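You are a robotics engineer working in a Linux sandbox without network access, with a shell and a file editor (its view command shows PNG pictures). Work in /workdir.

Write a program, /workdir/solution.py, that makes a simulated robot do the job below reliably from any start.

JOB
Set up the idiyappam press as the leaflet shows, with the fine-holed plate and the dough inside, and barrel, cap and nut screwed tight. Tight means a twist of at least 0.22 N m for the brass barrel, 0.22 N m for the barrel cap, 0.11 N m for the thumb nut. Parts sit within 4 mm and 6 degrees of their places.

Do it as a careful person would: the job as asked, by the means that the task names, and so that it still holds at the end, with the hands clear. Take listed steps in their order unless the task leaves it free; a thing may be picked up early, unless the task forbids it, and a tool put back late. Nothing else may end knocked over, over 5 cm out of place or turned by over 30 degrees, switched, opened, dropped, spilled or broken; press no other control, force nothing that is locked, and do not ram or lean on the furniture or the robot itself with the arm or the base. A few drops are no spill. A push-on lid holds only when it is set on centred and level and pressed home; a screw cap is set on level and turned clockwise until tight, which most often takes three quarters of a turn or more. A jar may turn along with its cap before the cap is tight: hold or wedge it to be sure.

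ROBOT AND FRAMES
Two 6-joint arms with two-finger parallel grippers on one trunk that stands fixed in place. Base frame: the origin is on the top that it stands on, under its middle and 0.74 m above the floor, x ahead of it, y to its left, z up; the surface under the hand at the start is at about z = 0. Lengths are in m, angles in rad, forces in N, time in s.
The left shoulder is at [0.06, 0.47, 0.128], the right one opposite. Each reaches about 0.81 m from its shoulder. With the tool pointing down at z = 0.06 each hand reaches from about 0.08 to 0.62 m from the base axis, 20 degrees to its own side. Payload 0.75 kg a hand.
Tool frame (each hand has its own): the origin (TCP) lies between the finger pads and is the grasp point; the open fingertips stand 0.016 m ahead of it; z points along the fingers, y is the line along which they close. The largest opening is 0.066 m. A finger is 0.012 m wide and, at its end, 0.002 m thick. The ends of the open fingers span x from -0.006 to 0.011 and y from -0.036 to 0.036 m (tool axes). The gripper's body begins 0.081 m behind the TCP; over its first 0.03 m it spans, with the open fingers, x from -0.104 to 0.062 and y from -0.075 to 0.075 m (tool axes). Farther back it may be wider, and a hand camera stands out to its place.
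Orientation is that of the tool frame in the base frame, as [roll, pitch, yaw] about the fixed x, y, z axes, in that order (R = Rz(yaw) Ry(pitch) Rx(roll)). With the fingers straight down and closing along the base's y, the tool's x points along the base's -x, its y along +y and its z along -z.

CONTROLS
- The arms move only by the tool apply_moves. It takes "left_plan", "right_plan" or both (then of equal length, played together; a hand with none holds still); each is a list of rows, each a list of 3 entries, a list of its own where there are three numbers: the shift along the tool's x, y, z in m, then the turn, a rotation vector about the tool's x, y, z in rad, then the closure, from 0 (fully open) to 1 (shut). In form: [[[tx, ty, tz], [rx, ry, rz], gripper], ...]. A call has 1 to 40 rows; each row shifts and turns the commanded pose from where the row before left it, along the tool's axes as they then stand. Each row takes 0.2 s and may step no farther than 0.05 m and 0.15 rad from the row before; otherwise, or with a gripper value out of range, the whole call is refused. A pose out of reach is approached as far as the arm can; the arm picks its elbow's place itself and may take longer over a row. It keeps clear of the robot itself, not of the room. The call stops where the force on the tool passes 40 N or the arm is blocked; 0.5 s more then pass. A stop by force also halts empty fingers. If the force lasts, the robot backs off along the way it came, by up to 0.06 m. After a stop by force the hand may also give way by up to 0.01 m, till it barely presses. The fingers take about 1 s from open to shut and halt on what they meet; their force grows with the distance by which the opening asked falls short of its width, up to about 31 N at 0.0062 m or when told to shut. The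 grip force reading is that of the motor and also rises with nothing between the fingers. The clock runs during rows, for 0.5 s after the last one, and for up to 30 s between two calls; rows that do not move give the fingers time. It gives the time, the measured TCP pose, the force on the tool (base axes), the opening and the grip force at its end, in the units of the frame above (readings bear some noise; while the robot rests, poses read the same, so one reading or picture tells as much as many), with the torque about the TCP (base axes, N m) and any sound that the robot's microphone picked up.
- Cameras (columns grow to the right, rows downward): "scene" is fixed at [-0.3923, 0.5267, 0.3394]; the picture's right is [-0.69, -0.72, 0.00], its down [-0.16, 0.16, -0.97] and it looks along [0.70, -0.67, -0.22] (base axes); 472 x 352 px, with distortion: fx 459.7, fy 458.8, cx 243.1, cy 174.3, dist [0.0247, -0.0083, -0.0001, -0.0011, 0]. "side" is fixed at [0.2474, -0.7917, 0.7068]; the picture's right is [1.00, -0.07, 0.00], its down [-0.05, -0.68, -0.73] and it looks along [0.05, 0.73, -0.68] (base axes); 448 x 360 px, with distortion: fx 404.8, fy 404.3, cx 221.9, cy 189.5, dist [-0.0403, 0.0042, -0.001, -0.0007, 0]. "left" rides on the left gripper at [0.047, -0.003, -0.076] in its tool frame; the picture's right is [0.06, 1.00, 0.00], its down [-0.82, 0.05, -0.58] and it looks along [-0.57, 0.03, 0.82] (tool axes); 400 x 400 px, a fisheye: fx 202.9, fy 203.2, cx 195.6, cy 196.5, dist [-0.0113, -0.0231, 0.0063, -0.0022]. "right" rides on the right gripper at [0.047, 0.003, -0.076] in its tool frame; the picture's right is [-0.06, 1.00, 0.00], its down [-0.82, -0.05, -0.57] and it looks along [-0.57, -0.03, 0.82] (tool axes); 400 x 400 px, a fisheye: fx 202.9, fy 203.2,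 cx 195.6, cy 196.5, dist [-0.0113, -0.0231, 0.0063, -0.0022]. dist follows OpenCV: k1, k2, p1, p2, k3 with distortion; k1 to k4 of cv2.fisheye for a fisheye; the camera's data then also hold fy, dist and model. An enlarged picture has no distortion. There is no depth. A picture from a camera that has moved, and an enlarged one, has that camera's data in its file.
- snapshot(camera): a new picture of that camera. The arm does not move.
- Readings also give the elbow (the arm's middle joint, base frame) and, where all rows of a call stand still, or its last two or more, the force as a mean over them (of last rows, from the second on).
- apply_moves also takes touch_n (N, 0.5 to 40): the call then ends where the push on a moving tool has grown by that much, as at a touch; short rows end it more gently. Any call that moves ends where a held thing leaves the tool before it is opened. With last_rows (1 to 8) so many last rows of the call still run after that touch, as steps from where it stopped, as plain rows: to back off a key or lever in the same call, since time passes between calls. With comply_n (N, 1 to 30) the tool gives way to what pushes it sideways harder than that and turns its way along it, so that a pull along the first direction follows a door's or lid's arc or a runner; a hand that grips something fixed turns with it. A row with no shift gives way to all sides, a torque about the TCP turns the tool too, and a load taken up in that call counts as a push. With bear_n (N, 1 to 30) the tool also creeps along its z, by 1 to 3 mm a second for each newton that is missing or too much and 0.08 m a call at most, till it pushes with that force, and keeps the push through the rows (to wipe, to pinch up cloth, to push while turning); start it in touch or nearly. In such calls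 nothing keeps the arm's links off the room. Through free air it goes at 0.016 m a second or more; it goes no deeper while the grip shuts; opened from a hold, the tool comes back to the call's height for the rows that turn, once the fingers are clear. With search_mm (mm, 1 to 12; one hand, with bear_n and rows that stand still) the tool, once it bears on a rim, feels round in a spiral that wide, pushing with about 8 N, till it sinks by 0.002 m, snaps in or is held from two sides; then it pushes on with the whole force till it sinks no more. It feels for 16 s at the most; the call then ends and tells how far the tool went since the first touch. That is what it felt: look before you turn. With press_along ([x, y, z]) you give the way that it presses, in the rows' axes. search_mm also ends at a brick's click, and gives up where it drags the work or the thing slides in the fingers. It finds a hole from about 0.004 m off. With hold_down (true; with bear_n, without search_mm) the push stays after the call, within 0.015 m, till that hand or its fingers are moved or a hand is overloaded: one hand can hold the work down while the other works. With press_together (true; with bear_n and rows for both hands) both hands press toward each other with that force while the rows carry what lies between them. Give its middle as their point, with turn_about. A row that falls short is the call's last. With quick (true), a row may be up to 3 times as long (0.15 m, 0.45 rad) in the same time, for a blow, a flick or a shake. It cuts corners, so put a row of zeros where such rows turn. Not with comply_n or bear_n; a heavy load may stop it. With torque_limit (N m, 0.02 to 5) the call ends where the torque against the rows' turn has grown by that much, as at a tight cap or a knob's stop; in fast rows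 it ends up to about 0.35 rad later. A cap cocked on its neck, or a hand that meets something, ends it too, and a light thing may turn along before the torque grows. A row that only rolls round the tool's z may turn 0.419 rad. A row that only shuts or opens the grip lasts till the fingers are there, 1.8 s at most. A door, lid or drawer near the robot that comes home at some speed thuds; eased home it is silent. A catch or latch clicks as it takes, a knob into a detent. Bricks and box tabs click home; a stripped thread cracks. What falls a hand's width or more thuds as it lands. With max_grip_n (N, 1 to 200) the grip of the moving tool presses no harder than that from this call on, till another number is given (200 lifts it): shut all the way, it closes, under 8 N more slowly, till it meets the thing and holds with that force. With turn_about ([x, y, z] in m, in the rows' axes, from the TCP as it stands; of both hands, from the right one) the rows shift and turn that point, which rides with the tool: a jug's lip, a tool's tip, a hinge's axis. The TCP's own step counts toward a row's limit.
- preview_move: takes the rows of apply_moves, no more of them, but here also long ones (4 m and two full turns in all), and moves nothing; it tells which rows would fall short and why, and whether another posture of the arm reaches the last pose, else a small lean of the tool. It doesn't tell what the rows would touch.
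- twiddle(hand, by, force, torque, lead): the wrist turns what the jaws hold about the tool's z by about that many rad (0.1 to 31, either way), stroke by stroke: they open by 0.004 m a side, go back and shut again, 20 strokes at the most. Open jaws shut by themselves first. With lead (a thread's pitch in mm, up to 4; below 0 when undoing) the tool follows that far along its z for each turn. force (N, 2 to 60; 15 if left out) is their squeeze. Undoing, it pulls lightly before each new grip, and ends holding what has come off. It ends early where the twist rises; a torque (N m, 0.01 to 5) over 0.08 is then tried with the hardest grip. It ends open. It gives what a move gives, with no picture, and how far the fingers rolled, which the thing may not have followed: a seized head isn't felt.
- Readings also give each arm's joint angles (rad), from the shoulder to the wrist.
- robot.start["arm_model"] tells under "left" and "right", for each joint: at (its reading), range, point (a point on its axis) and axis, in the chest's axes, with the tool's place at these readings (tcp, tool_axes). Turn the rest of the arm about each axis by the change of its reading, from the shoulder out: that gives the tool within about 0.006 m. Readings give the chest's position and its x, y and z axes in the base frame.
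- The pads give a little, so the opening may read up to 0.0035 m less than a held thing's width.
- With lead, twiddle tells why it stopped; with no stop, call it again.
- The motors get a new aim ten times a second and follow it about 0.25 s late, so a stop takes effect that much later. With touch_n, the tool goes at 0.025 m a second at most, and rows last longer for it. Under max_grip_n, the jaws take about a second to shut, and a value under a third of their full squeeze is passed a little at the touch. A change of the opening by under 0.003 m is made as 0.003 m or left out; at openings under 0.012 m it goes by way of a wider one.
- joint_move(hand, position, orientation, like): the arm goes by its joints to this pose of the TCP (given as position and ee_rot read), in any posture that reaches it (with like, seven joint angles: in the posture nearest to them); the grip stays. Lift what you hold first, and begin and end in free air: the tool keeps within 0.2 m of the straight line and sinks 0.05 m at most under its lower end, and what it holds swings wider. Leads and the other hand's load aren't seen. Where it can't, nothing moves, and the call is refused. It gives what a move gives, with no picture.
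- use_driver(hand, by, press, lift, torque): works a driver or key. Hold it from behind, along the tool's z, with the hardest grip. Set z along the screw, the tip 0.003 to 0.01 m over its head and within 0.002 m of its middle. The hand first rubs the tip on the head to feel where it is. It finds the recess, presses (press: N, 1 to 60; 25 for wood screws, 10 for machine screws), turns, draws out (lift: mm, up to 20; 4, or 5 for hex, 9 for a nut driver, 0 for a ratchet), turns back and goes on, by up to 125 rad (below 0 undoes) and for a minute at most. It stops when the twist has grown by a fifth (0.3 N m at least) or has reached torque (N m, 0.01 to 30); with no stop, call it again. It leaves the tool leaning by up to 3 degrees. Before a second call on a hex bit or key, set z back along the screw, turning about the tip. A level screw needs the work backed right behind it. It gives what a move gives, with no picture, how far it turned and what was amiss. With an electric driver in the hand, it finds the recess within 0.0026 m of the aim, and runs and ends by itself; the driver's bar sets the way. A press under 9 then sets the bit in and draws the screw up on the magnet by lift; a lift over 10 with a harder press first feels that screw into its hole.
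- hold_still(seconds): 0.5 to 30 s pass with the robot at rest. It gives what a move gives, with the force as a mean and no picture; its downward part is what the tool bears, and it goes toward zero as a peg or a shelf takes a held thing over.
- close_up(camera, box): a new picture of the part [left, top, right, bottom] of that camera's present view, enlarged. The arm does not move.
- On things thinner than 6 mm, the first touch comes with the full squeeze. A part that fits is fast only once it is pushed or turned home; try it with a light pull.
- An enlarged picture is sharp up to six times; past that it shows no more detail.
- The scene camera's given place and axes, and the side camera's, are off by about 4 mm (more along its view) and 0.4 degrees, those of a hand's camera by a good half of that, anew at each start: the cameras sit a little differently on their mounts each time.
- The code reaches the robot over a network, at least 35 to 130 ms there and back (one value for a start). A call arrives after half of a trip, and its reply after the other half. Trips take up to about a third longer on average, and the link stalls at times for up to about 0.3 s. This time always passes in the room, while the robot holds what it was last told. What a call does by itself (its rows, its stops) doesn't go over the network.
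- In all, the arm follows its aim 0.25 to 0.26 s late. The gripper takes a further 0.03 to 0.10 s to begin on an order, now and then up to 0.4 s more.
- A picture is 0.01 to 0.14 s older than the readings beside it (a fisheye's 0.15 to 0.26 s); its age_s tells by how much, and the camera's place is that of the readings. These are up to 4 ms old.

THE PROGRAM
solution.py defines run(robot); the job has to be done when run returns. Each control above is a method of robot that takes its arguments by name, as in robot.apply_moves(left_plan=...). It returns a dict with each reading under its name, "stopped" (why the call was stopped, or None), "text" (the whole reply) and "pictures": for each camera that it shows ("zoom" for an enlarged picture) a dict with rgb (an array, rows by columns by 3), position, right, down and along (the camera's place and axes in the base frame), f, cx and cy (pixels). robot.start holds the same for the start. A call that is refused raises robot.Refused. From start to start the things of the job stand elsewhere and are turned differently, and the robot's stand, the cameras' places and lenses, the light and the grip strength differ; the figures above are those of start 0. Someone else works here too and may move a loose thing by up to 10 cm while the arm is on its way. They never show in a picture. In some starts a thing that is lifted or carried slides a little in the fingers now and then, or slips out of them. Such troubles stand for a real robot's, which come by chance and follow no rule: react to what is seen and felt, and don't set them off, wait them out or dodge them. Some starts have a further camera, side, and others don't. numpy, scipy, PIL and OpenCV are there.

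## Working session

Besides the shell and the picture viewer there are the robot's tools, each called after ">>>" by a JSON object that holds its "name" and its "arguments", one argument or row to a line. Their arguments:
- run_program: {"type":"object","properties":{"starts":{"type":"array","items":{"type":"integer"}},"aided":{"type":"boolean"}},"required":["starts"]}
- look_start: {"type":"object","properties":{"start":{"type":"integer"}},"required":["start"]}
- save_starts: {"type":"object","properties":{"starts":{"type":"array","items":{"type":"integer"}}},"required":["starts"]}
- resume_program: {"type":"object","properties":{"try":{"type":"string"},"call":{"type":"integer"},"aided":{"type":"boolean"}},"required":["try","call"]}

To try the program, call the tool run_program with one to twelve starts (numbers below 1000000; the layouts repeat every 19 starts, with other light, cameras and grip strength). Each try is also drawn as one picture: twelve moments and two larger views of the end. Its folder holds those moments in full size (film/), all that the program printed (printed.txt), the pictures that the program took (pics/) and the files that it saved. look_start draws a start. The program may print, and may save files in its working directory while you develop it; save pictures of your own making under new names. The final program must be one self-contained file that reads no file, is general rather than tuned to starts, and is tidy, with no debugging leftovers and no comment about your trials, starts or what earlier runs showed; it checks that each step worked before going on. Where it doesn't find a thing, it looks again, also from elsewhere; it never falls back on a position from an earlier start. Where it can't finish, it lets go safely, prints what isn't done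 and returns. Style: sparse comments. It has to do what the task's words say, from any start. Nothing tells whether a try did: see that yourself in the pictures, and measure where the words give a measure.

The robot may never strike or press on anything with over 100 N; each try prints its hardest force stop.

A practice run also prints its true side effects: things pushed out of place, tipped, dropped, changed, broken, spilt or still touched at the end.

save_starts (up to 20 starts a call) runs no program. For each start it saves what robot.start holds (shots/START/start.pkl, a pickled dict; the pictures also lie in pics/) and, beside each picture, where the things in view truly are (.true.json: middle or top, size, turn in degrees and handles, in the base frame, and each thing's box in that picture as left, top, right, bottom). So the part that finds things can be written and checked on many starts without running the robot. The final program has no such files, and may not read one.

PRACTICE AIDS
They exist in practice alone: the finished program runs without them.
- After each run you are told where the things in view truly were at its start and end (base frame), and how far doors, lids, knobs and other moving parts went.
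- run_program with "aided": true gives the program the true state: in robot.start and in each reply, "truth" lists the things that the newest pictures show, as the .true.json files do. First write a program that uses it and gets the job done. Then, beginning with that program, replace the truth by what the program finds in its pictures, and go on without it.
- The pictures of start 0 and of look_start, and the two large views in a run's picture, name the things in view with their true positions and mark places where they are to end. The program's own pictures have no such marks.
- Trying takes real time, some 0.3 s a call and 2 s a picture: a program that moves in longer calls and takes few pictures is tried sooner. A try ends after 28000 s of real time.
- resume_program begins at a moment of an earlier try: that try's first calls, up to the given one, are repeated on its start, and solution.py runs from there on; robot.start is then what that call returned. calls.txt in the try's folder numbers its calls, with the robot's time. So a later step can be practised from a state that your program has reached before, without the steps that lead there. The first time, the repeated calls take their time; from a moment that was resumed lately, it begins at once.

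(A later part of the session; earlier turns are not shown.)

```bash
cd /workdir && ls -la . src dev runs && wc -l src/*.py && cat src/a_math.py src/b_shapes.py
```

```text
.:
total 68
drwxr-xr-x  8 agent agent  4096 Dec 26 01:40 .
drwxr-xr-x 22 root  root   4096 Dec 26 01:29 ..
drwxr-xr-x  3 agent agent  4096 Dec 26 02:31 dev
drwxr-xr-x  2 agent agent  4096 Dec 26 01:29 pics
drwxr-xr-x 22 agent agent  4096 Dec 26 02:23 runs
drwxr-xr-x 21 agent agent  4096 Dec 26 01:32 shots
-rw-r--r--  1 agent agent 33615 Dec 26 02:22 solution.py
drwxr-xr-x  2 agent agent  4096 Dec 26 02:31 src
drwxr-xr-x  3 agent agent  4096 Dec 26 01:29 start0

dev:
total 648
drwxr-xr-x 3 agent agent   4096 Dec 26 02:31 .
drwxr-xr-x 8 agent agent   4096 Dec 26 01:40 ..
drwxr-xr-x 2 agent agent   4096 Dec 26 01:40 __pycache__
-rw-r--r-- 1 agent agent    248 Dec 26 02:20 build.py
-rw-r--r-- 1 agent agent 527832 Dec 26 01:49 cal005.pkl
-rw-r--r-- 1 agent agent   8385 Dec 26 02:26 cal011.pkl
-rw-r--r-- 1 agent agent   4066 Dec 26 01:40 kin0.py
-rw-r--r-- 1 agent agent    597 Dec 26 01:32 layouts.py
-rw-r--r-- 1 agent agent    755 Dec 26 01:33 mont.py
-rw-r--r-- 1 agent agent    973 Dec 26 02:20 o_log.py
-rw-r--r-- 1 agent agent   1954 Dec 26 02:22 o_survey.py
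-rw-r--r-- 1 agent agent   1562 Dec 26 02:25 off.py
-rw-r--r-- 1 agent agent    484 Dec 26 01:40 t1.py
-rw-r--r-- 1 agent agent   1067 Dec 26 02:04 t10.py
-rw-r--r-- 1 agent agent    968 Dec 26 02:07 t11.py
-rw-r--r-- 1 agent agent    791 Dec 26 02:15 t12.py
-rw-r--r-- 1 agent agent    656 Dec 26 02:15 t13.py
-rw-r--r-- 1 agent agent   1681 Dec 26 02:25 t14.py
-rw-r--r-- 1 agent agent   1924 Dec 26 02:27 t15.py
-rw-r--r-- 1 agent agent    634 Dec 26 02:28 t16.py
-rw-r--r-- 1 agent agent   1649 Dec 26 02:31 t17.py
-rw-r--r-- 1 agent agent    689 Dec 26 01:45 t2.py
-rw-r--r-- 1 agent agent    765 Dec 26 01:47 t3.py
-rw-r--r-- 1 agent agent   1169 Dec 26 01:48 t4.py
-rw-r--r-- 1 agent agent   1181 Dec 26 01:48 t5.py
-rw-r--r-- 1 agent agent   2182 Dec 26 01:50 t6.py
-rw-r--r-- 1 agent agent   4483 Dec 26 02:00 t7.py
-rw-r--r-- 1 agent agent   2031 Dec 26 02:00 t8.py
-rw-r--r-- 1 agent agent    578 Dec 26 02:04 t9.py
-rw-r--r-- 1 agent agent   5037 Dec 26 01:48 vis0.py

runs:
total 88
drwxr-xr-x 22 agent agent 4096 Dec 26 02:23 .
drwxr-xr-x  8 agent agent 4096 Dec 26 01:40 ..
drwxr-xr-x  4 agent agent 4096 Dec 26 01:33 002_start0
drwxr-xr-x  4 agent agent 4096 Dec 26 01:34 003_start0
drwxr-xr-x  4 agent agent 4096 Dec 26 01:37 004_start0
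drwxr-xr-x  4 agent agent 4096 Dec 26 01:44 005_start0
drwxr-xr-x  4 agent agent 4096 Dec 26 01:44 005_start8
drwxr-xr-x  4 agent agent 4096 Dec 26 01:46 006_start0
drwxr-xr-x  4 agent agent 4096 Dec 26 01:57 007_start0
drwxr-xr-x  4 agent agent 4096 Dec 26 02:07 008_start0
drwxr-xr-x  4 agent agent 4096 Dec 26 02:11 009_start0
drwxr-xr-x  4 agent agent 4096 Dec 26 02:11 009_start8
drwxr-xr-x  4 agent agent 4096 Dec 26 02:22 010_start19
drwxr-xr-x  4 agent agent 4096 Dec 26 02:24 011_start20
drwxr-xr-x  4 agent agent 4096 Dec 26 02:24 011_start22
drwxr-xr-x  4 agent agent 4096 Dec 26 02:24 011_start23
drwxr-xr-x  4 agent agent 4096 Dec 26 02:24 011_start24
drwxr-xr-x  4 agent agent 4096 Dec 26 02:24 011_start26
drwxr-xr-x  4 agent agent 4096 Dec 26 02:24 011_start29
drwxr-xr-x  4 agent agent 4096 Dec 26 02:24 011_start30
drwxr-xr-x  4 agent agent 4096 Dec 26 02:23 011_start34
drwxr-xr-x  4 agent agent 4096 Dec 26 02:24 011_start37

src:
total 64
drwxr-xr-x 2 agent agent 4096 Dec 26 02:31 .
drwxr-xr-x 8 agent agent 4096 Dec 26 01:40 ..
-rw-r--r-- 1 agent agent 2787 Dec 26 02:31 a_math.py
-rw-r--r-- 1 agent agent 6485 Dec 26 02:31 b_shapes.py
-rw-r--r-- 1 agent agent 4550 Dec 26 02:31 c_things.py
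-rw-r--r-- 1 agent agent 7271 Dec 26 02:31 d_view.py
-rw-r--r-- 1 agent agent 6417 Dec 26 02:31 e_arm.py
-rw-r--r-- 1 agent agent 5775 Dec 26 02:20 f_room.py
-rw-r--r-- 1 agent agent 8335 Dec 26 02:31 g_find.py
  124 src/a_math.py
  148 src/b_shapes.py
   78 src/c_things.py
  135 src/d_view.py
  141 src/e_arm.py
  117 src/f_room.py
  169 src/g_find.py
  912 total
"""Sets up the idiyappam press: plate, barrel, dough, plunger, cap, handle and nut, in the leaflet's order.

Things are found and measured by fitting their shapes to the hand cameras' pictures. Poses are 4 x 4 matrices in
the base frame, in metres; shapes are written in millimetres.
"""
import itertools

import cv2
import numpy as np
from scipy.optimize import differential_evolution, least_squares
from scipy.spatial import KDTree
from scipy.spatial.transform import Rotation

MM = 0.001
DEG = np.pi / 180
UP = np.array([0.0, 0.0, 1.0])
norm = np.linalg.norm


class Trouble(Exception):
    """A step did not work out."""


# ---------------------------------------------------------------- geometry

def rot_x(a):
    c, s = np.cos(a), np.sin(a)
    return np.array([[1, 0, 0], [0, c, -s], [0, s, c]])


def rot_y(a):
    c, s = np.cos(a), np.sin(a)
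    return np.array([[c, 0, s], [0, 1, 0], [-s, 0, c]])


def rot_z(a):
    c, s = np.cos(a), np.sin(a)
    return np.array([[c, -s, 0], [s, c, 0], [0, 0, 1]])


def rot_exp(w):
    return cv2.Rodrigues(np.array(w, float))[0]


def rot_log(R):
    return Rotation.from_matrix(R).as_rotvec()


def pose(p=(0, 0, 0), R=None):
    T = np.eye(4)
    T[:3, 3] = p
    if R is not None:
        T[:3, :3] = R
    return T


def spin(a):
    return pose(R=rot_z(a))


def inverse(T):
    R = T[:3, :3].T
    return pose(-R @ T[:3, 3], R)


def apply(T, P):
    return np.asarray(P) @ T[:3, :3].T + T[:3, 3]


def nudge(T, x):
    """Shifts T by x[:3] and turns it about its own origin by x[3:], both in the outer frame's axes."""
    return pose(T[:3, 3] + x[:3], rot_exp(x[3:]) @ T[:3, :3])


def gap(A, B):
    """The nudge that takes B to A."""
    return np.r_[A[:3, 3] - B[:3, 3], rot_log(A[:3, :3] @ B[:3, :3].T)]


def shifted(T, d):
    return pose(T[:3, 3] + d, T[:3, :3])


def backed(T, distance):
    return shifted(T, -distance * T[:3, 2])


def unit(v):
    return v / (norm(v, axis=-1, keepdims=True) + 1e-12)


def wrap(a, period=2 * np.pi):
    return (a + period / 2) % period - period / 2


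def swing(a, b):
    """The least rotation that takes direction a to direction b."""
    w = np.cross(a, b)
    if norm(w) < 1e-9:
        return np.eye(3) if a @ b > 0 else rot_exp(np.pi * unit(np.cross(a, [0.3, 0.5, 0.8])))
    return rot_exp(unit(w) * np.arctan2(norm(w), a @ b))


def heading(v):
    return np.arctan2(v[1], v[0])


def lean(T):
    return np.arccos(np.clip(T[2, 2], -1, 1))


def apart(A, B):
    return norm(A[:2, 3] - B[:2, 3])


def around(n):
    return np.arange(n) * 2 * np.pi / n


def line(A, B, step):
    """Poses on the straight way from A to B, without A."""
    d = gap(B, A)
    n = int(max(norm(d[:3]) / step, norm(d[3:]) / 0.12)) + 1
    return [nudge(A, d * k / n) for k in range(1, n + 1)]


# ---------------------------------------------------------------- shapes

def segment(a, b, normal, step):
    n = max(2, int(norm(b - a) / step))
    t = (np.arange(n)[:, None] + 0.5) / n
    return a + t * (b - a), np.tile(unit(b - a), (n, 1)), np.tile(normal, (n, 1)), np.ones(n)


def circle(radius, step):
    a = around(max(8, int(2 * np.pi * radius / step)))
    return np.c_[np.cos(a), np.sin(a), 0 * a]


class Lathe:
    """A body of revolution: a closed, anticlockwise outline of (r, z); a third entry weights a faint edge."""

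    def __init__(self, outline):
        self.P = np.array([p[:2] for p in outline], float) * MM
        self.weight = np.array([p[2] if len(p) > 2 else 1.0 for p in outline]) * (self.P[:, 0] > 0)
        self.D = np.roll(self.P, -1, 0) - self.P
        self.N = unit(self.D[:, ::-1] * [1, -1])

    def surface(self, step):
        rings = [p + t * d for p, d in zip(self.P, self.D) for t in np.arange(0, 1, step / norm(d))]
        return np.concatenate([r * circle(r, step) + z * UP for r, z in rings if r > 0])

    def edges(self, eye, step):
        out = []
        corner = unit(self.N + np.roll(self.N, 1, 0))
        for (r, z), (nr, nz), w in zip(self.P, corner, self.weight):
            if w > 0:
                e = circle(r, step)
                out.append((r * e + z * UP, np.cross(UP, e), nr * e + nz * UP, np.full(len(e), w)))
        for (r, z), (dr, dz), (nr, nz) in zip(self.P, self.D, self.N):
            k = (r * nr - nz * (eye[2] - z)) / (nr * np.hypot(eye[0], eye[1]) + 1e-12)
            if nr > 0.2 and abs(k) < 1 and abs(dz) > 2 * MM:
                for a in heading(eye) + np.arccos(k) * np.array([-1, 1]):
                    e = np.array([np.cos(a), np.sin(a), 0])
                    out.append(segment(r * e + z * UP, (r + dr) * e + (z + dz) * UP, nr * e + nz * UP, step))
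        return out

    def hit(self, O, V):
        """How far along each ray O + t V it first meets the surface."""
        first = np.full(len(O), np.inf)
        a0, b0, c0 = (V[:, :2] ** 2).sum(1), (O[:, :2] * V[:, :2]).sum(1), (O[:, :2] ** 2).sum(1)
        for (r, z), (dr, dz) in zip(self.P, self.D):
            if abs(dz) < 1e-7:
                t = (z - O[:, 2]) / (V[:, 2] + 1e-15)
                rr = c0 + t * (2 * b0 + t * a0)
                ok = (t > 0) & (rr >= min(r, r + dr) ** 2) & (rr <= max(r, r + dr) ** 2)
                first = np.where(ok, np.minimum(first, t), first)
            elif r > 0 or dr > 0:
                u, v = r + dr / dz * (O[:, 2] - z), dr / dz * V[:, 2]
                a, b, c = a0 - v * v + 1e-15, b0 - u * v, c0 - u * u
                disc = b * b - a * c
                for t in (-b + np.sqrt(np.maximum(disc, 0)) * np.array([[-1], [1]])) / a:
                    s = (O[:, 2] + t * V[:, 2] - z) / dz
                    first = np.where((disc > 0) & (t > 0) & (s >= 0) & (s <= 1), np.minimum(first, t), first)
        return first


class Block:
    """A box between two corners, with an optional square hole along z."""

    def __init__(self, low, high, hole=0.0):
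        self.low, self.high, self.hole = np.array(low) * MM, np.array(high) * MM, hole * MM

    def surface(self, step):
        ticks = [np.linspace(a, b, int((b - a) / step) + 2) for a, b in zip(self.low, self.high)]
        return np.stack(np.meshgrid(*ticks), -1).reshape(-1, 3)

    def edges(self, eye, step):
        out = []
        boxes = [(self.low, self.high, 1, step)]
        if self.hole:
            h = self.hole / 2
            boxes.append((np.array([-h, -h, self.low[2]]), np.array([h, h, self.high[2]]), -1, step / 2))
        for low, high, side, ds in boxes:
            for axis in range(3):
                for signs in itertools.product((-1, 1), repeat=2):
                    n = np.insert(np.array(signs, float), axis, 0)
                    a, b = np.where(n > 0, high, low), np.where(n < 0, low, high)
                    out.append(segment(a, b, unit(n * [side, side, 1]), ds))
        return out

    def hit(self, O, V):
        V = np.where(np.abs(V) < 1e-9, 1e-9, V)
        a, b = (self.low - O) / V, (self.high - O) / V
        enter, leave = np.maximum(np.minimum(a, b).max(1), 0), np.maximum(a, b).min(1)
        ok = leave > enter
        if self.hole:
            ends = [np.abs((O + t[:, None] * V)[:, :2]).max(1) < self.hole / 2 for t in (enter, leave)]
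            ok &= ~(ends[0] & ends[1])
        return np.where(ok, enter, np.inf)


class Wire:
    """Bare edges from corner to corner."""

    def __init__(self, corners):
        self.corners = np.array(corners) * MM

    def surface(self, step):
        return self.corners

    def edges(self, eye, step):
        return [segment(a, b, UP, step) for a, b in zip(self.corners, self.corners[1:])]

    def hit(self, O, V):
        return np.full(len(O), np.inf)


def rod(a, b, radius):
    a, b = np.array(a, float), np.array(b, float)
    length = norm(b - a)
    return Lathe([(0, 0), (radius, 0, 0), (radius, length, 0), (0, length)]), pose(a * MM, swing(UP, unit(b - a)))


class Shape:
    """Solids, each alone or paired with its pose in the shape's frame."""

    def __init__(self, *solids, grain=9):
        self.solids = [s if isinstance(s, tuple) else (s, np.eye(4)) for s in solids]
        self.pieces = [apply(T, solid.surface(grain * MM)) for solid, T in self.solids]
        self.points = np.concatenate(self.pieces)
        self.middle = (self.points.min(0) + self.points.max(0)) / 2
        self.radius = norm(self.points - self.middle, axis=1).max() + 2 * MM
        self.tree = KDTree(self.points)

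    def edges(self, eye, step):
        """Points, tangents, outward normals and weights of the creases and outlines."""
        parts = []
        for solid, T in self.solids:
            R = T[:3, :3].T
            parts += [(apply(T, p), t @ R, n @ R, w) for p, t, n, w in solid.edges(apply(inverse(T), eye), step)]
        return [np.concatenate(column) for column in zip(*parts)]

    def hit(self, T, O, V):
        """The first hit along each ray, with the shape standing at T."""
        O, V = np.broadcast_to(apply(inverse(T), O), V.shape), V @ T[:3, :3]
        first = np.full(len(V), np.inf)
        near = norm(np.cross(self.middle - O, unit(V)), axis=1) < self.radius
        if near.any():
            first[near] = np.min([solid.hit(apply(inverse(S), O[near]), V[near] @ S[:3, :3])
                                  for solid, S in self.solids], axis=0)
        return first
```

```bash
cd /workdir && cat src/c_things.py src/d_view.py
```

```text
# ---------------------------------------------------------------- things

RING = Lathe([(62, 0), (80, 0), (80, 8, 0.5), (78, 10, 0.5), (62, 10)])
HEAD = Lathe([(19, 50), (36, 50), (36, 59), (27.5, 59, 0.3), (27.5, 70.5, 0.3), (26, 72, 0.3), (23.6, 72, 0.5),
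              (23.6, 67, 0.5), (19, 67)])
LEGS = [rod(rot_z(a) @ upper, rot_z(a) @ lower, 4.9) for a in around(3) + np.pi / 2
        for upper, lower in (((37, 0, 52), (61, 0, 42.5)), ((68, 0, 31), (71, 0, 11)))]
PLATE = Lathe([(0, 0), (22, 0), (23, 1), (23, 7), (22, 8), (0, 8)])
BARREL = Lathe([(28.2, 0), (31.3, 0), (31.3, 18.3), (30, 19.3), (24.35, 19.3), (24.35, 79), (23.5, 80), (21.7, 80),
                (21.7, 15.7), (28.2, 15.7)])
DOUGH = Lathe([(0, 0), (16.5, 0), (19.5, 3), (19.5, 42, 0.6), (16.5, 45, 0.6), (0, 45)])
DISC = Lathe([(0, 0), (20.4, 0), (20.4, 8), (6, 11), (0, 11)])
STEM = [Lathe([(0, 11), (6, 11, 0), (6, 78), (0, 78)]), Block((-3.45, -3.45, 78), (3.45, 3.45, 91.4)),
        Lathe([(0, 91.4), (3, 91.4), (3, 103.5, 0.3), (2, 105), (0, 105)])]
CAP = Lathe([(25, 0), (28.5, 0), (28.5, 15.3), (27.1, 17.2), (12, 17.2), (12, 23), (11, 24), (6.6, 24), (6.6, 14),
             (25, 14)])
HANDLE = Block((-70, -12, 0), (70, 12, 16), hole=8.25)
NUT = Lathe([(0, 0), (14.2, 0), (14.2, 12.5), (10, 16.7, 0), (0, 19)])
BOARD = Block((-117.5, -30, 0), (117.5, 30, 12))
SAUCER = Lathe([(0, 0), (30, 0, 0), (48, 9.5, 0.5), (47.5, 11), (30, 4.5, 0.3), (0, 4.5)])
SHEET = Block((-210, 0, 0), (210, 2, 326)), pose((0, -0.0965, 0), rot_x(-35.7 * DEG))


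class Thing:
    """A thing on the table; patch is the part of it that has its colour, period its symmetry about its axis."""

    def __init__(self, name, colour, patch, others=(), period=0.0, grain=9):
        self.name, self.colour, self.period = name, colour, period
        self.patch, self.shape = Shape(*patch, grain=grain), Shape(*patch, *others, grain=grain)
        self.rests = [np.eye(4)]
        self.T = None

    def add_rests(self, *tilts):
        for tilt in tilts:
            T = pose(R=rot_y(tilt * DEG))
            middle = apply(T, self.shape.middle)
            self.rests.append(shifted(T, -np.r_[middle[:2], apply(T, self.shape.points)[:, 2].min()]))

    def centre(self, T=None):
        return apply(self.T if T is None else T, self.shape.middle)


class Part(Thing):
    """A thing that is handled: gripped across `width` at `height` on its axis, and ending `seat` above the table."""

    def __init__(self, name, colour, patch, others=(), *, seat, width, height, tips, squeeze=200, period=0.0,
                 screwed=False, tilts=()):
        super().__init__(name, colour, patch, others, period)
        self.seat, self.width, self.height, self.tips = seat * MM, width * MM, height * MM, tips * MM
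        self.squeeze, self.screwed = squeeze, screwed
        self.add_rests(*tilts)


class Kit:
    """Everything on the table. The parts are listed in the order in which they go on."""

    def __init__(self):
        self.stand = Part("stand", "brass", [HEAD, *LEGS], [RING], seat=0, width=55, height=66.5, tips=61.5,
                          period=2 * np.pi / 3)
        self.plate = Part("fine-holed plate", "brass", [PLATE], seat=67, width=46, height=6, tips=3.5)
        self.barrel = Part("barrel", "brass", [BARREL], seat=59.3, width=48.7, height=65, tips=55, screwed=True,
                           tilts=(96.8, 180))
        self.dough = Part("dough", "pale", [DOUGH], seat=75, width=39, height=38, tips=33, squeeze=4, tilts=(90,))
        self.plunger = Part("plunger", "brass", [DISC], STEM, seat=120, width=12, height=66, tips=58,
                            period=np.pi / 2, tilts=(100.5,))
        self.cap = Part("cap", "brass", [CAP], seat=125.3, width=57, height=11.5, tips=7, screwed=True,
                        tilts=(90, 180))
        self.handle = Part("handle", "wood", [HANDLE], seat=198, width=24, height=9, tips=4, period=np.pi)
        self.nut = Part("nut", "brass", [NUT], seat=214, width=28.4, height=8, tips=3.5, screwed=True,
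                        tilts=(90, 180))
        self.parts = [self.plate, self.barrel, self.dough, self.plunger, self.cap, self.handle, self.nut]
        self.leaflet = Thing("leaflet", "pale", [SHEET], grain=16)
        self.rest = Thing("plate rest", "warm", [BOARD], period=np.pi)
        self.saucer = Thing("saucer", "pale", [SAUCER])
        self.spares = [Thing("spare plate", "brass", [PLATE]) for _ in range(2)]
        self.things = [self.stand, *self.parts, self.leaflet, self.rest, self.saucer, *self.spares]


# ---------------------------------------------------------------- pictures

# Convex pieces of the finger on the +y side, y counted from its pad.
FINGER = [np.array(piece) * MM for piece in (
    [(8.5, 0, 16), (-1.3, 0, 16), (8.5, 2, 16), (-1.3, 2, 16), (19.5, 6, -37), (19.5, 25, -37), (-27, 7, -55)],
    [(22, 7, -40), (26, 7, -50), (26, 32, -50), (24, 32, -60), (24, 7, -60), (20, 32, -37), (-27, 7, -55),
     (-13, 6, -71), (10, 32, -71)])]
FINGERTIP = np.array([(-10.6, 2.46, -10), (-1.29, -0.15, 15.62), (8.52, -0.06, 15.87), (8.37, 1.53, 16.29),
                      (13.7, 12.9, -10)])


class View:
    """A hand camera's picture, with the arm's joint angles and opening at that time."""

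    def __init__(self, picture, arm):
        self.rgb, self.arm, self.q, self.width = picture["rgb"], arm, arm.q, arm.width
        self.size = np.array(self.rgb.shape[1::-1])
        self.focal = np.array([picture["f"], picture.get("fy", picture["f"])])
        self.middle = np.array([picture["cx"], picture["cy"]])
        self.fisheye = np.array(picture["dist"]) if picture.get("model") == "fisheye" else None
        lab = cv2.cvtColor(self.rgb.astype(np.float32) / 255, cv2.COLOR_RGB2Lab)
        self.lab = cv2.GaussianBlur(lab, (0, 0), 0.7)
        self.gx, self.gy = cv2.Scharr(self.lab, -1, 1, 0) / 32, cv2.Scharr(self.lab, -1, 0, 1) / 32
        self.place()
        hue, saturation, value = cv2.split(cv2.cvtColor(self.rgb.astype(np.float32) / 255, cv2.COLOR_RGB2HSV))
        warm = (saturation > 0.45) & (value > 0.1) & (hue > 5) & (hue < 65)
        light = self.lab[..., 0]
        table = np.percentile(light[self.free], 40) if self.free.any() else 0
        self.colours = {"brass": warm & (hue > 30), "wood": warm & (hue <= 30), "warm": warm,
                        "pale": (light > table + 14) & (saturation < 0.3)}

    def place(self):
        """Sets the camera's pose and the mask of usable pixels from the arm's present calibration."""
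        self.tool = self.arm.tool_at(self.q)
        self.T = self.tool @ self.arm.mount
        self.eye = self.T[:3, 3]
        free = np.ones(self.rgb.shape[:2], np.uint8)
        for piece, side in itertools.product(FINGER, (-1, 1)):
            corners = (piece + [0, self.width / 2, 0]) * [1, side, 1]
            uv = self.project(apply(self.tool, corners))
            cv2.fillConvexPoly(free, cv2.convexHull(np.clip(uv, -3e4, 3e4).astype(np.int32)), 0)
        free = cv2.erode(free, np.ones((3, 3), np.uint8), iterations=int(2 + self.focal[0] / 100))
        self.free = free > 0
        if self.fisheye is not None:
            rows, columns = np.indices(free.shape)
            self.free &= (np.hypot(columns - self.middle[0], rows - self.middle[1]) < 205) & (rows < 340)

    def project(self, P):
        P = (P - self.eye) @ self.T[:3, :3]
        if self.fisheye is None:
            return P[:, :2] / np.maximum(P[:, 2:], MM) * self.focal + self.middle
        r = np.hypot(P[:, 0], P[:, 1]) + 1e-12
        angle = np.minimum(np.arctan2(r, P[:, 2]), 1.5)
        bent = angle * np.polyval(np.r_[self.fisheye[::-1], 1], angle ** 2)
        return P[:, :2] * (bent / r)[:, None] * self.focal + self.middle

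    def rays(self, uv):
        xy = (uv - self.middle) / self.focal
        if self.fisheye is not None:
            xy = cv2.fisheye.undistortPoints(xy[None], np.eye(3), self.fisheye)[0]
        return unit(np.c_[xy, np.ones(len(xy))]) @ self.T[:3, :3].T

    def at_height(self, uv, z):
        rays = self.rays(np.reshape(uv, (-1, 2)))
        return self.eye + rays * (z - self.eye[2]) / np.minimum(rays[:, 2:], -1e-3)

    def sample(self, mask, uv):
        inside = ((uv > 3) & (uv < self.size - 4)).all(1)
        u, v = np.where(inside[:, None], uv, 0).round().astype(int).T
        return inside & mask[v, u]

    def edges_near(self, P, tangents, reach):
        """For each point, the offsets and strengths of the picture's edges that run along its tangent."""
        uv = self.project(P)
        along = unit(self.project(P + tangents * 1e-4) - uv)
        across = along[:, ::-1] * [1, -1]
        d = np.arange(-reach, reach + 0.1, 0.5)
        gx = gy = 0
        for k in (-1.2, 0, 1.2):
            where = (uv[:, None] + d[:, None] * across[:, None] + k * along[:, None]).astype(np.float32)
            gx = gx + cv2.remap(self.gx, where, None, cv2.INTER_CUBIC) / 3
            gy = gy + cv2.remap(self.gy, where, None, cv2.INTER_CUBIC) / 3
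        slope, stray = (norm(gx * e[:, 0, None, None] + gy * e[:, 1, None, None], axis=2) for e in (across, along))
        a, b, c = slope[:, :-2], slope[:, 1:-1], slope[:, 2:]
        peak = np.where((b > a) & (b >= c) & (b > 2 * stray[:, 1:-1]), b, 0)
        offset = d[1:-1] + 0.25 * (a - c) / np.minimum(a - 2 * b + c, -1e-6)
        best = np.argsort(-peak, 1)[:, :4]
        peak = np.take_along_axis(peak, best, 1)
        return uv, across, np.take_along_axis(offset, best, 1), peak ** 2 / (peak ** 2 + 4)

    def visible_edges(self, shape, T, hiders):
        step = 5 * norm(apply(T, shape.middle) - self.eye) / self.focal[0]
        X, tangents, normals, weights = shape.edges(apply(inverse(T), self.eye), step)
        P = apply(T, X + 0.15 * MM * normals)
        seen = self.sample(self.free, self.project(P))
        for other, S in [(shape, T), *hiders]:
            seen[seen] = other.hit(S, P[seen], self.eye - P[seen]) > 1
        return X[seen], tangents[seen], weights[seen]


class Fit:
    """Moves a shape till its edges lie on those in the views; spread is how far it may stray from the guess."""

    def __init__(self, views, shape, guess, spread, hiders=(), blurs=(6, 4, 2.5, 1.5, 1, 0.8)):
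        self.T, self.quality, self.count = guess, 0.0, 0
        prior = np.diag(1 / np.square(spread))
        for blur in blurs:
            found = []
            for view in views:
                X, tangents, weights = view.visible_edges(shape, self.T, hiders)
                if len(X) > 5:
                    near = view.edges_near(apply(self.T, X), tangents @ self.T[:3, :3].T, int(2.5 * blur + 2))
                    found.append((view, X, weights, *near))
            if not found:
                self.quality = 0.0
                return
            for _ in range(6):
                J, miss, trust, weights = (np.concatenate(c) for c in zip(*(self.pull(blur, *f) for f in found)))
                weighted = J * (trust * weights / blur ** 2)[:, None]
                self.information = J.T @ weighted
                step = np.linalg.solve(self.information + prior, weighted.T @ miss + prior @ gap(guess, self.T))
                self.T = nudge(self.T, step)
            self.quality, self.count = trust @ weights / weights.sum(), len(weights)

    def pull(self, blur, view, X, weights, uv, across, offsets, strengths):
        P = apply(self.T, X)
        now = view.project(P)
        miss = offsets - ((now - uv) * across).sum(1)[:, None]
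        vote = strengths * np.exp(-0.5 * (miss / blur) ** 2)
        total = vote.sum(1)
        G = np.stack([((view.project(P + e * 1e-5) - now) * across).sum(1) / 1e-5 for e in np.eye(3)], 1)
        J = np.c_[G, np.cross(P - self.T[:3, 3], G)]
        return J, (vote * miss).sum(1) / (total + 1e-9), total / (total + 0.15), weights
```

```bash
cd /workdir && cat src/e_arm.py src/f_room.py
```

```text
# ---------------------------------------------------------------- arms

UPPER_ARM, FOREARM, HAND, ELBOW_BEND = 0.3059, 0.300, 0.1997, 0.196
JOINT_LOW = np.array([-1.3, -1.75, 0.45, -2.98, 0.15, -2.98])
JOINT_HIGH = np.array([1.322, 1.17, 3.0, 2.98, 2.16, 2.98])
SLACK = np.array([0.025, 0.05, 0.2, 0.12, 0.12, 0.12])
OPENING = 0.066
DOWN = rot_y(np.pi)


def camera_pose(picture):
    axes = np.array([picture["right"], picture["down"], picture["along"]]).T
    return pose(picture["position"], Rotation.from_matrix(axes).as_matrix())


class Arm:
    """One arm. Joint angles are as read; tool poses are true ones, by way of the calibration."""

    def __init__(self, robot, side):
        self.robot, self.side, self.sign = robot, side, 1 if side == "right" else -1
        self.shoulder = np.array([0.06, -0.47 * self.sign, 0.128])
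        self.offsets = np.zeros(6)
        self.aim = None
        self.lead, self.trim = np.zeros(6), np.zeros(6)
        self.closure, self.load, self.in_hand = 0.0, None, None
        self.note(robot.start)
        self.lens = robot.start["pictures"][side]
        self.mount = inverse(self.tool) @ camera_pose(self.lens)

    def chain(self, q):
        """Elbow, wrist and tool pose at the joint angles q."""
        base = rot_z(self.sign * q[0])
        fore = base @ rot_y(q[1] + q[2])
        elbow = self.shoulder + UPPER_ARM * (base @ rot_y(q[1] + ELBOW_BEND))[:, 2]
        wrist = elbow + FOREARM * fore[:, 2]
        R = fore @ rot_z(self.sign * q[3]) @ rot_y(q[4]) @ rot_z(self.sign * q[5])
        return elbow, wrist, pose(wrist + HAND * R[:, 2], R)

    def angles(self, T):
        w = T[:3, 3] - HAND * T[:3, 2] - self.shoulder
        c = np.clip((w @ w - UPPER_ARM ** 2 - FOREARM ** 2) / (2 * UPPER_ARM * FOREARM), -1, 1)
        bend = np.arccos(c)
        rise = np.arctan2(np.hypot(w[0], w[1]), w[2]) - np.arctan2(FOREARM * np.sin(bend), UPPER_ARM + FOREARM * c)
        M = (rot_z(heading(w)) @ rot_y(rise + bend)).T @ T[:3, :3]
        return np.array([self.sign * heading(w), rise - ELBOW_BEND, bend + ELBOW_BEND,
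                         self.sign * heading(M[:, 2]), lean(M), self.sign * np.arctan2(M[2, 1], -M[2, 0])])

    def tool_at(self, q):
        return self.chain(q + self.offsets)[2]

    def reach(self, T, slack=1.0):
        """The joint angles for the tool pose T, or None."""
        q = self.angles(T) - self.offsets
        return q if ((q > JOINT_LOW + slack * SLACK) & (q < JOINT_HIGH - slack * SLACK)).all() else None

    def note(self, reply):
        self.reply = reply
        R = Rotation.from_euler("xyz", reply[self.side + "_ee_rot"]).as_matrix()
        self.q = self.angles(pose(reply[self.side + "_position"], R))
        self.tool = self.tool_at(self.q)
        self.width = reply[self.side + "_gripper_width"]
        if self.load:
            self.load.T = self.tool @ self.in_hand

    def pull(self, q):
        """How far the command has to lie beyond q to make up for sag and friction."""
        fore = FOREARM * np.sin(q[1] + q[2])
        span = fore + UPPER_ARM * np.sin(q[1] + ELBOW_BEND)
        sag = np.array([0, -38 * span, -27 * fore, 0, 0, 0])
        friction = np.array([2.5, 3 + 22 * abs(span), 5.2, 2.5, 2.8, 2])
        return (sag + friction * self.lead) * 1e-3 + self.trim

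    def take_aim(self):
        """Puts the commanded pose, unknown after a stop or a press, where the arm stands."""
        self.lead = np.zeros(6)
        q = self.q + self.pull(self.q)
        self.aim = self.chain(q)[2]
        self.note(self.robot.joint_move(
            hand=self.side, position=self.aim[:3, 3].tolist(), like=np.insert(q, 2, 0).tolist(),
            orientation=Rotation.from_matrix(self.aim[:3, :3]).as_euler("xyz").tolist()))

    def play(self, steps, **options):
        """Plays steps in the tool's frame; tells whether the call was stopped."""
        rows = [[S[:3, 3].tolist(), rot_log(S[:3, :3]).tolist(), self.closure] for S in steps]
        for i in range(0, len(rows), 40):
            self.note(self.robot.apply_moves(**{self.side + "_plan": rows[i:i + 40]}, **options))
            if self.reply["stopped"] or "out of reach" in self.reply["text"]:
                self.aim = None
                return True
        if "bear_n" in options:
            self.aim = None
        return False

    def follow(self, path, rest=0, free=True):
        if self.aim is None:
            self.take_aim()
        steps, last = [], self.q
        for q in path:
            self.lead = np.clip(self.lead + (q - last) / 0.002, -1, 1)
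            last = q
            for aim in line(self.aim, self.chain(q + self.pull(q))[2], 0.048):
                steps.append(inverse(self.aim) @ aim)
                self.aim = aim
        if self.play(steps + [np.eye(4)] * rest):
            raise Trouble(f"the {self.side} arm was stopped on its way")
        if free:
            self.trim += 0.3 * np.clip(last - self.q, -0.02, 0.02)

    def slide(self, T, step=0.015, **options):
        """Moves the tool straight to T."""
        path = [self.reach(S, 0) for S in line(self.tool, T, step)]
        if any(q is None for q in path) or np.abs(np.diff([self.q] + path, axis=0)).max() > 0.6:
            raise Trouble(f"the {self.side} arm cannot go straight to its place")
        self.follow(path, **options)

    def settle(self, T, within, tries=6):
        """Moves to T and corrects till the tool is that near to it, sideways."""
        for _ in range(tries):
            self.slide(T)
            miss = gap(T, self.tool)
            if norm(miss[:3] * [1, 1, 0.5]) < within:
                break

    def open_to(self, width, rest=0):
        self.closure = float(np.clip(1 - width / OPENING, 0, 1))
        self.play([np.eye(4)] * (1 + rest))

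    def snapshot(self):
        return View(self.robot.snapshot(camera=self.side)["pictures"][self.side], self)

    def close_up(self, points, border):
        """An enlarged picture of the points and a border round them."""
        whole = View(self.lens, self)
        uv = whole.project(points)
        border = border * whole.focal[0] / norm(points.mean(0) - whole.eye)
        low = np.clip(uv.min(0) - border, 0, whole.size - 30)
        high = np.clip(uv.max(0) + border, low + 30, whole.size)
        reply = self.robot.close_up(camera=self.side, box=[int(v) for v in (*low, *high)])
        return View(reply["pictures"]["zoom"], self)


# ---------------------------------------------------------------- keeping clear

FINGER_BOXES = np.array([[(-7, 0, 6), (12, 4, 15)], [(-15, 0, -12), (15, 10, 6)], [(-27, 1, -35), (21, 19, -12)],
                         [(-38, 4, -81), (29, 34, -35)]]) * MM
BODY_BOXES = np.array([[(-110, -80, -115), (66, 80, -77)], [(-125, -80, -165), (66, 80, -115)],
                       [(30, -25, -95), (72, 25, -60)]]) * MM
BODY_CORNERS = np.array([c for box in BODY_BOXES for c in itertools.product(*box.T)])
BODY_POINTS = Shape(*(Block(*box / MM) for box in BODY_BOXES), grain=30).points
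POST = Shape(rod((0, 0, 0), (0, 0, 50), 52), rod((0, 0, 50), (0, 0, 110), 38), rod((0, 0, 100), (-190, 0, 600), 22),
             grain=18).points
PEDESTAL = Shape(rod((0, 0, 0), (0, 0, 15), 105), rod((0, 0, 15), (0, 0, 90), 68), grain=22).points
LINK_RADIUS = 0.045


def box_distance(P, boxes):
    if not len(P):
        return 1.0
    outside = np.maximum(np.maximum(boxes[:, 0] - P[:, None], P[:, None] - boxes[:, 1]), 0)
    return np.sqrt((outside ** 2).sum(2).min())


def link_distance(P, a, b):
    t = np.clip((P - a) @ (b - a) / ((b - a) @ (b - a)), 0, 1)
    return norm(P - a - t[:, None] * (b - a), axis=1).min() - LINK_RADIUS


def arm_points(arm):
    elbow, wrist, T = arm.chain(arm.q)
    joints = [arm.shoulder, elbow, wrist, backed(T, 0.16)[:3, 3]]
    links = [rod(a / MM, b / MM, LINK_RADIUS / MM) for a, b in zip(joints, joints[1:])]
    fingers = [(c + [0, arm.width / 2, 0]) * [1, side, 1] for c in FINGER for side in (-1, 1)]
    return np.r_[Shape(*links, grain=35).points, apply(arm.tool, np.concatenate([BODY_POINTS, *fingers]))]


class Room:
    """What one arm has to keep clear of."""

    def __init__(self, arm, other, things, wall):
        self.arm, self.wall = arm, wall
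        robot = [POST, arm_points(other)] + [PEDESTAL + a.shoulder * [1, 1, 0] for a in (arm, other)]
        self.points = np.concatenate(robot + [apply(thing.T, thing.shape.points) for thing in things])

    def hand_gap(self, T, width):
        P = (self.points - T[:3, 3]) @ T[:3, :3]
        P = P[(np.abs(P - [-0.025, 0, -0.07]) < [0.14, 0.125, 0.135]).all(1)]
        beside = np.c_[P[:, 0], np.abs(P[:, 1]) - width / 2, P[:, 2]]
        body = apply(T, BODY_CORNERS)
        lowest = apply(T, np.concatenate(FINGER) * [1, 0, 1])[:, 2].min() - abs(T[2, 1]) * (width / 2 + 3 * MM)
        return min(box_distance(P, BODY_BOXES), box_distance(beside, FINGER_BOXES), lowest + 2 * MM,
                   body[:, 2].min(), self.wall - body[:, 0].max(), 0.04)

    def load_gap(self, shape, T):
        P = (self.points - T[:3, 3]) @ T[:3, :3]
        P = P[norm(P - shape.middle, axis=1) < shape.radius + 0.04]
        return min(shape.tree.query(P)[0].min(initial=1) - 2 * MM, 0.04)

    def gap(self, q, width, in_hand=None):
        """The least distance from the arm at q, and what it carries, to anything else."""
        elbow, wrist, _ = self.arm.chain(q)
        T = self.arm.tool_at(q)
        least = min(self.hand_gap(T, width), link_distance(self.points, elbow, wrist),
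                    link_distance(self.points, wrist, backed(T, 0.16)[:3, 3]))
        if in_hand is not None:
            shape, S = self.arm.load.shape, T @ in_hand
            least = min(least, self.load_gap(shape, S), apply(S, shape.points)[:, 2].min())
        return least

    def raised(self, q, height):
        """A posture like q with the tool at least that high, drawn in toward the shoulder where it has to be."""
        T = self.arm.tool_at(q)
        inward = unit((self.arm.shoulder - T[:3, 3]) * [1, 1, 0])
        for pull_in in (0, 0.03, 0.07, 0.12):
            higher = self.arm.reach(shifted(T, max(height - T[2, 3], 0) * UP + pull_in * inward), 0.3)
            if higher is not None and np.abs(higher - q).max() < 1.2:
                return higher
        return q

    def spaced(self, corners, step):
        path = []
        for a, b in zip(corners, corners[1:]):
            middle = self.arm.chain((a + b) / 2)[2]
            d = np.abs(gap(self.arm.chain(a)[2], middle)) + np.abs(gap(self.arm.chain(b)[2], middle))
            n = int(max(norm(d[:3]) / step, norm(d[3:]) / 0.11, np.abs(b - a).max() / 0.14)) + 1
            if np.abs(b - a).max() > 1e-6:
                path += [a + (b - a) * k / n for k in range(1, n + 1)]
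        return path or [corners[-1]]

    def route(self, goal):
        """The clearest of some ways to the posture goal."""
        arm = self.arm
        start, measure = arm.q, lambda q: self.gap(q, arm.width, arm.in_hand)
        ends = min(measure(start), measure(goal))
        ways = [[start, goal]]
        for height in (0.1, 0.14, 0.18, 0.22, 0.26, 0.3):
            ways.append([start, self.raised(start, height), self.raised(goal, height), goal])
        for a, b in [way[1:3] for way in ways[3::2]]:
            drawn_in = [np.r_[q[0], -0.35, 1.75, 0, 1.74, q[5]] for q in (a, b)]
            ways += [[start, a, drawn_in[0], b, goal], [start, a, drawn_in[1], b, goal],
                     [start, a, *drawn_in, b, goal]]
        best, best_gap = None, min(0.006, 0.5 * ends)
        for way in ways:
            path = self.spaced(way, 0.03 if arm.load else 0.04)
            least = 1.0
            for q in self.spaced(way, 0.015):
                near_end = min(np.abs(q - start).max(), np.abs(q - goal).max())
                least = min(least, measure(q) + max(0.02 - ends, 0) * max(1 - near_end / 0.12, 0))
                if least <= best_gap:
                    break
            else:
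                best, best_gap = path, least
                if least > 0.018:
                    break
        if best is None:
            raise Trouble(f"there is no clear way for the {arm.side} arm")
        return best
```

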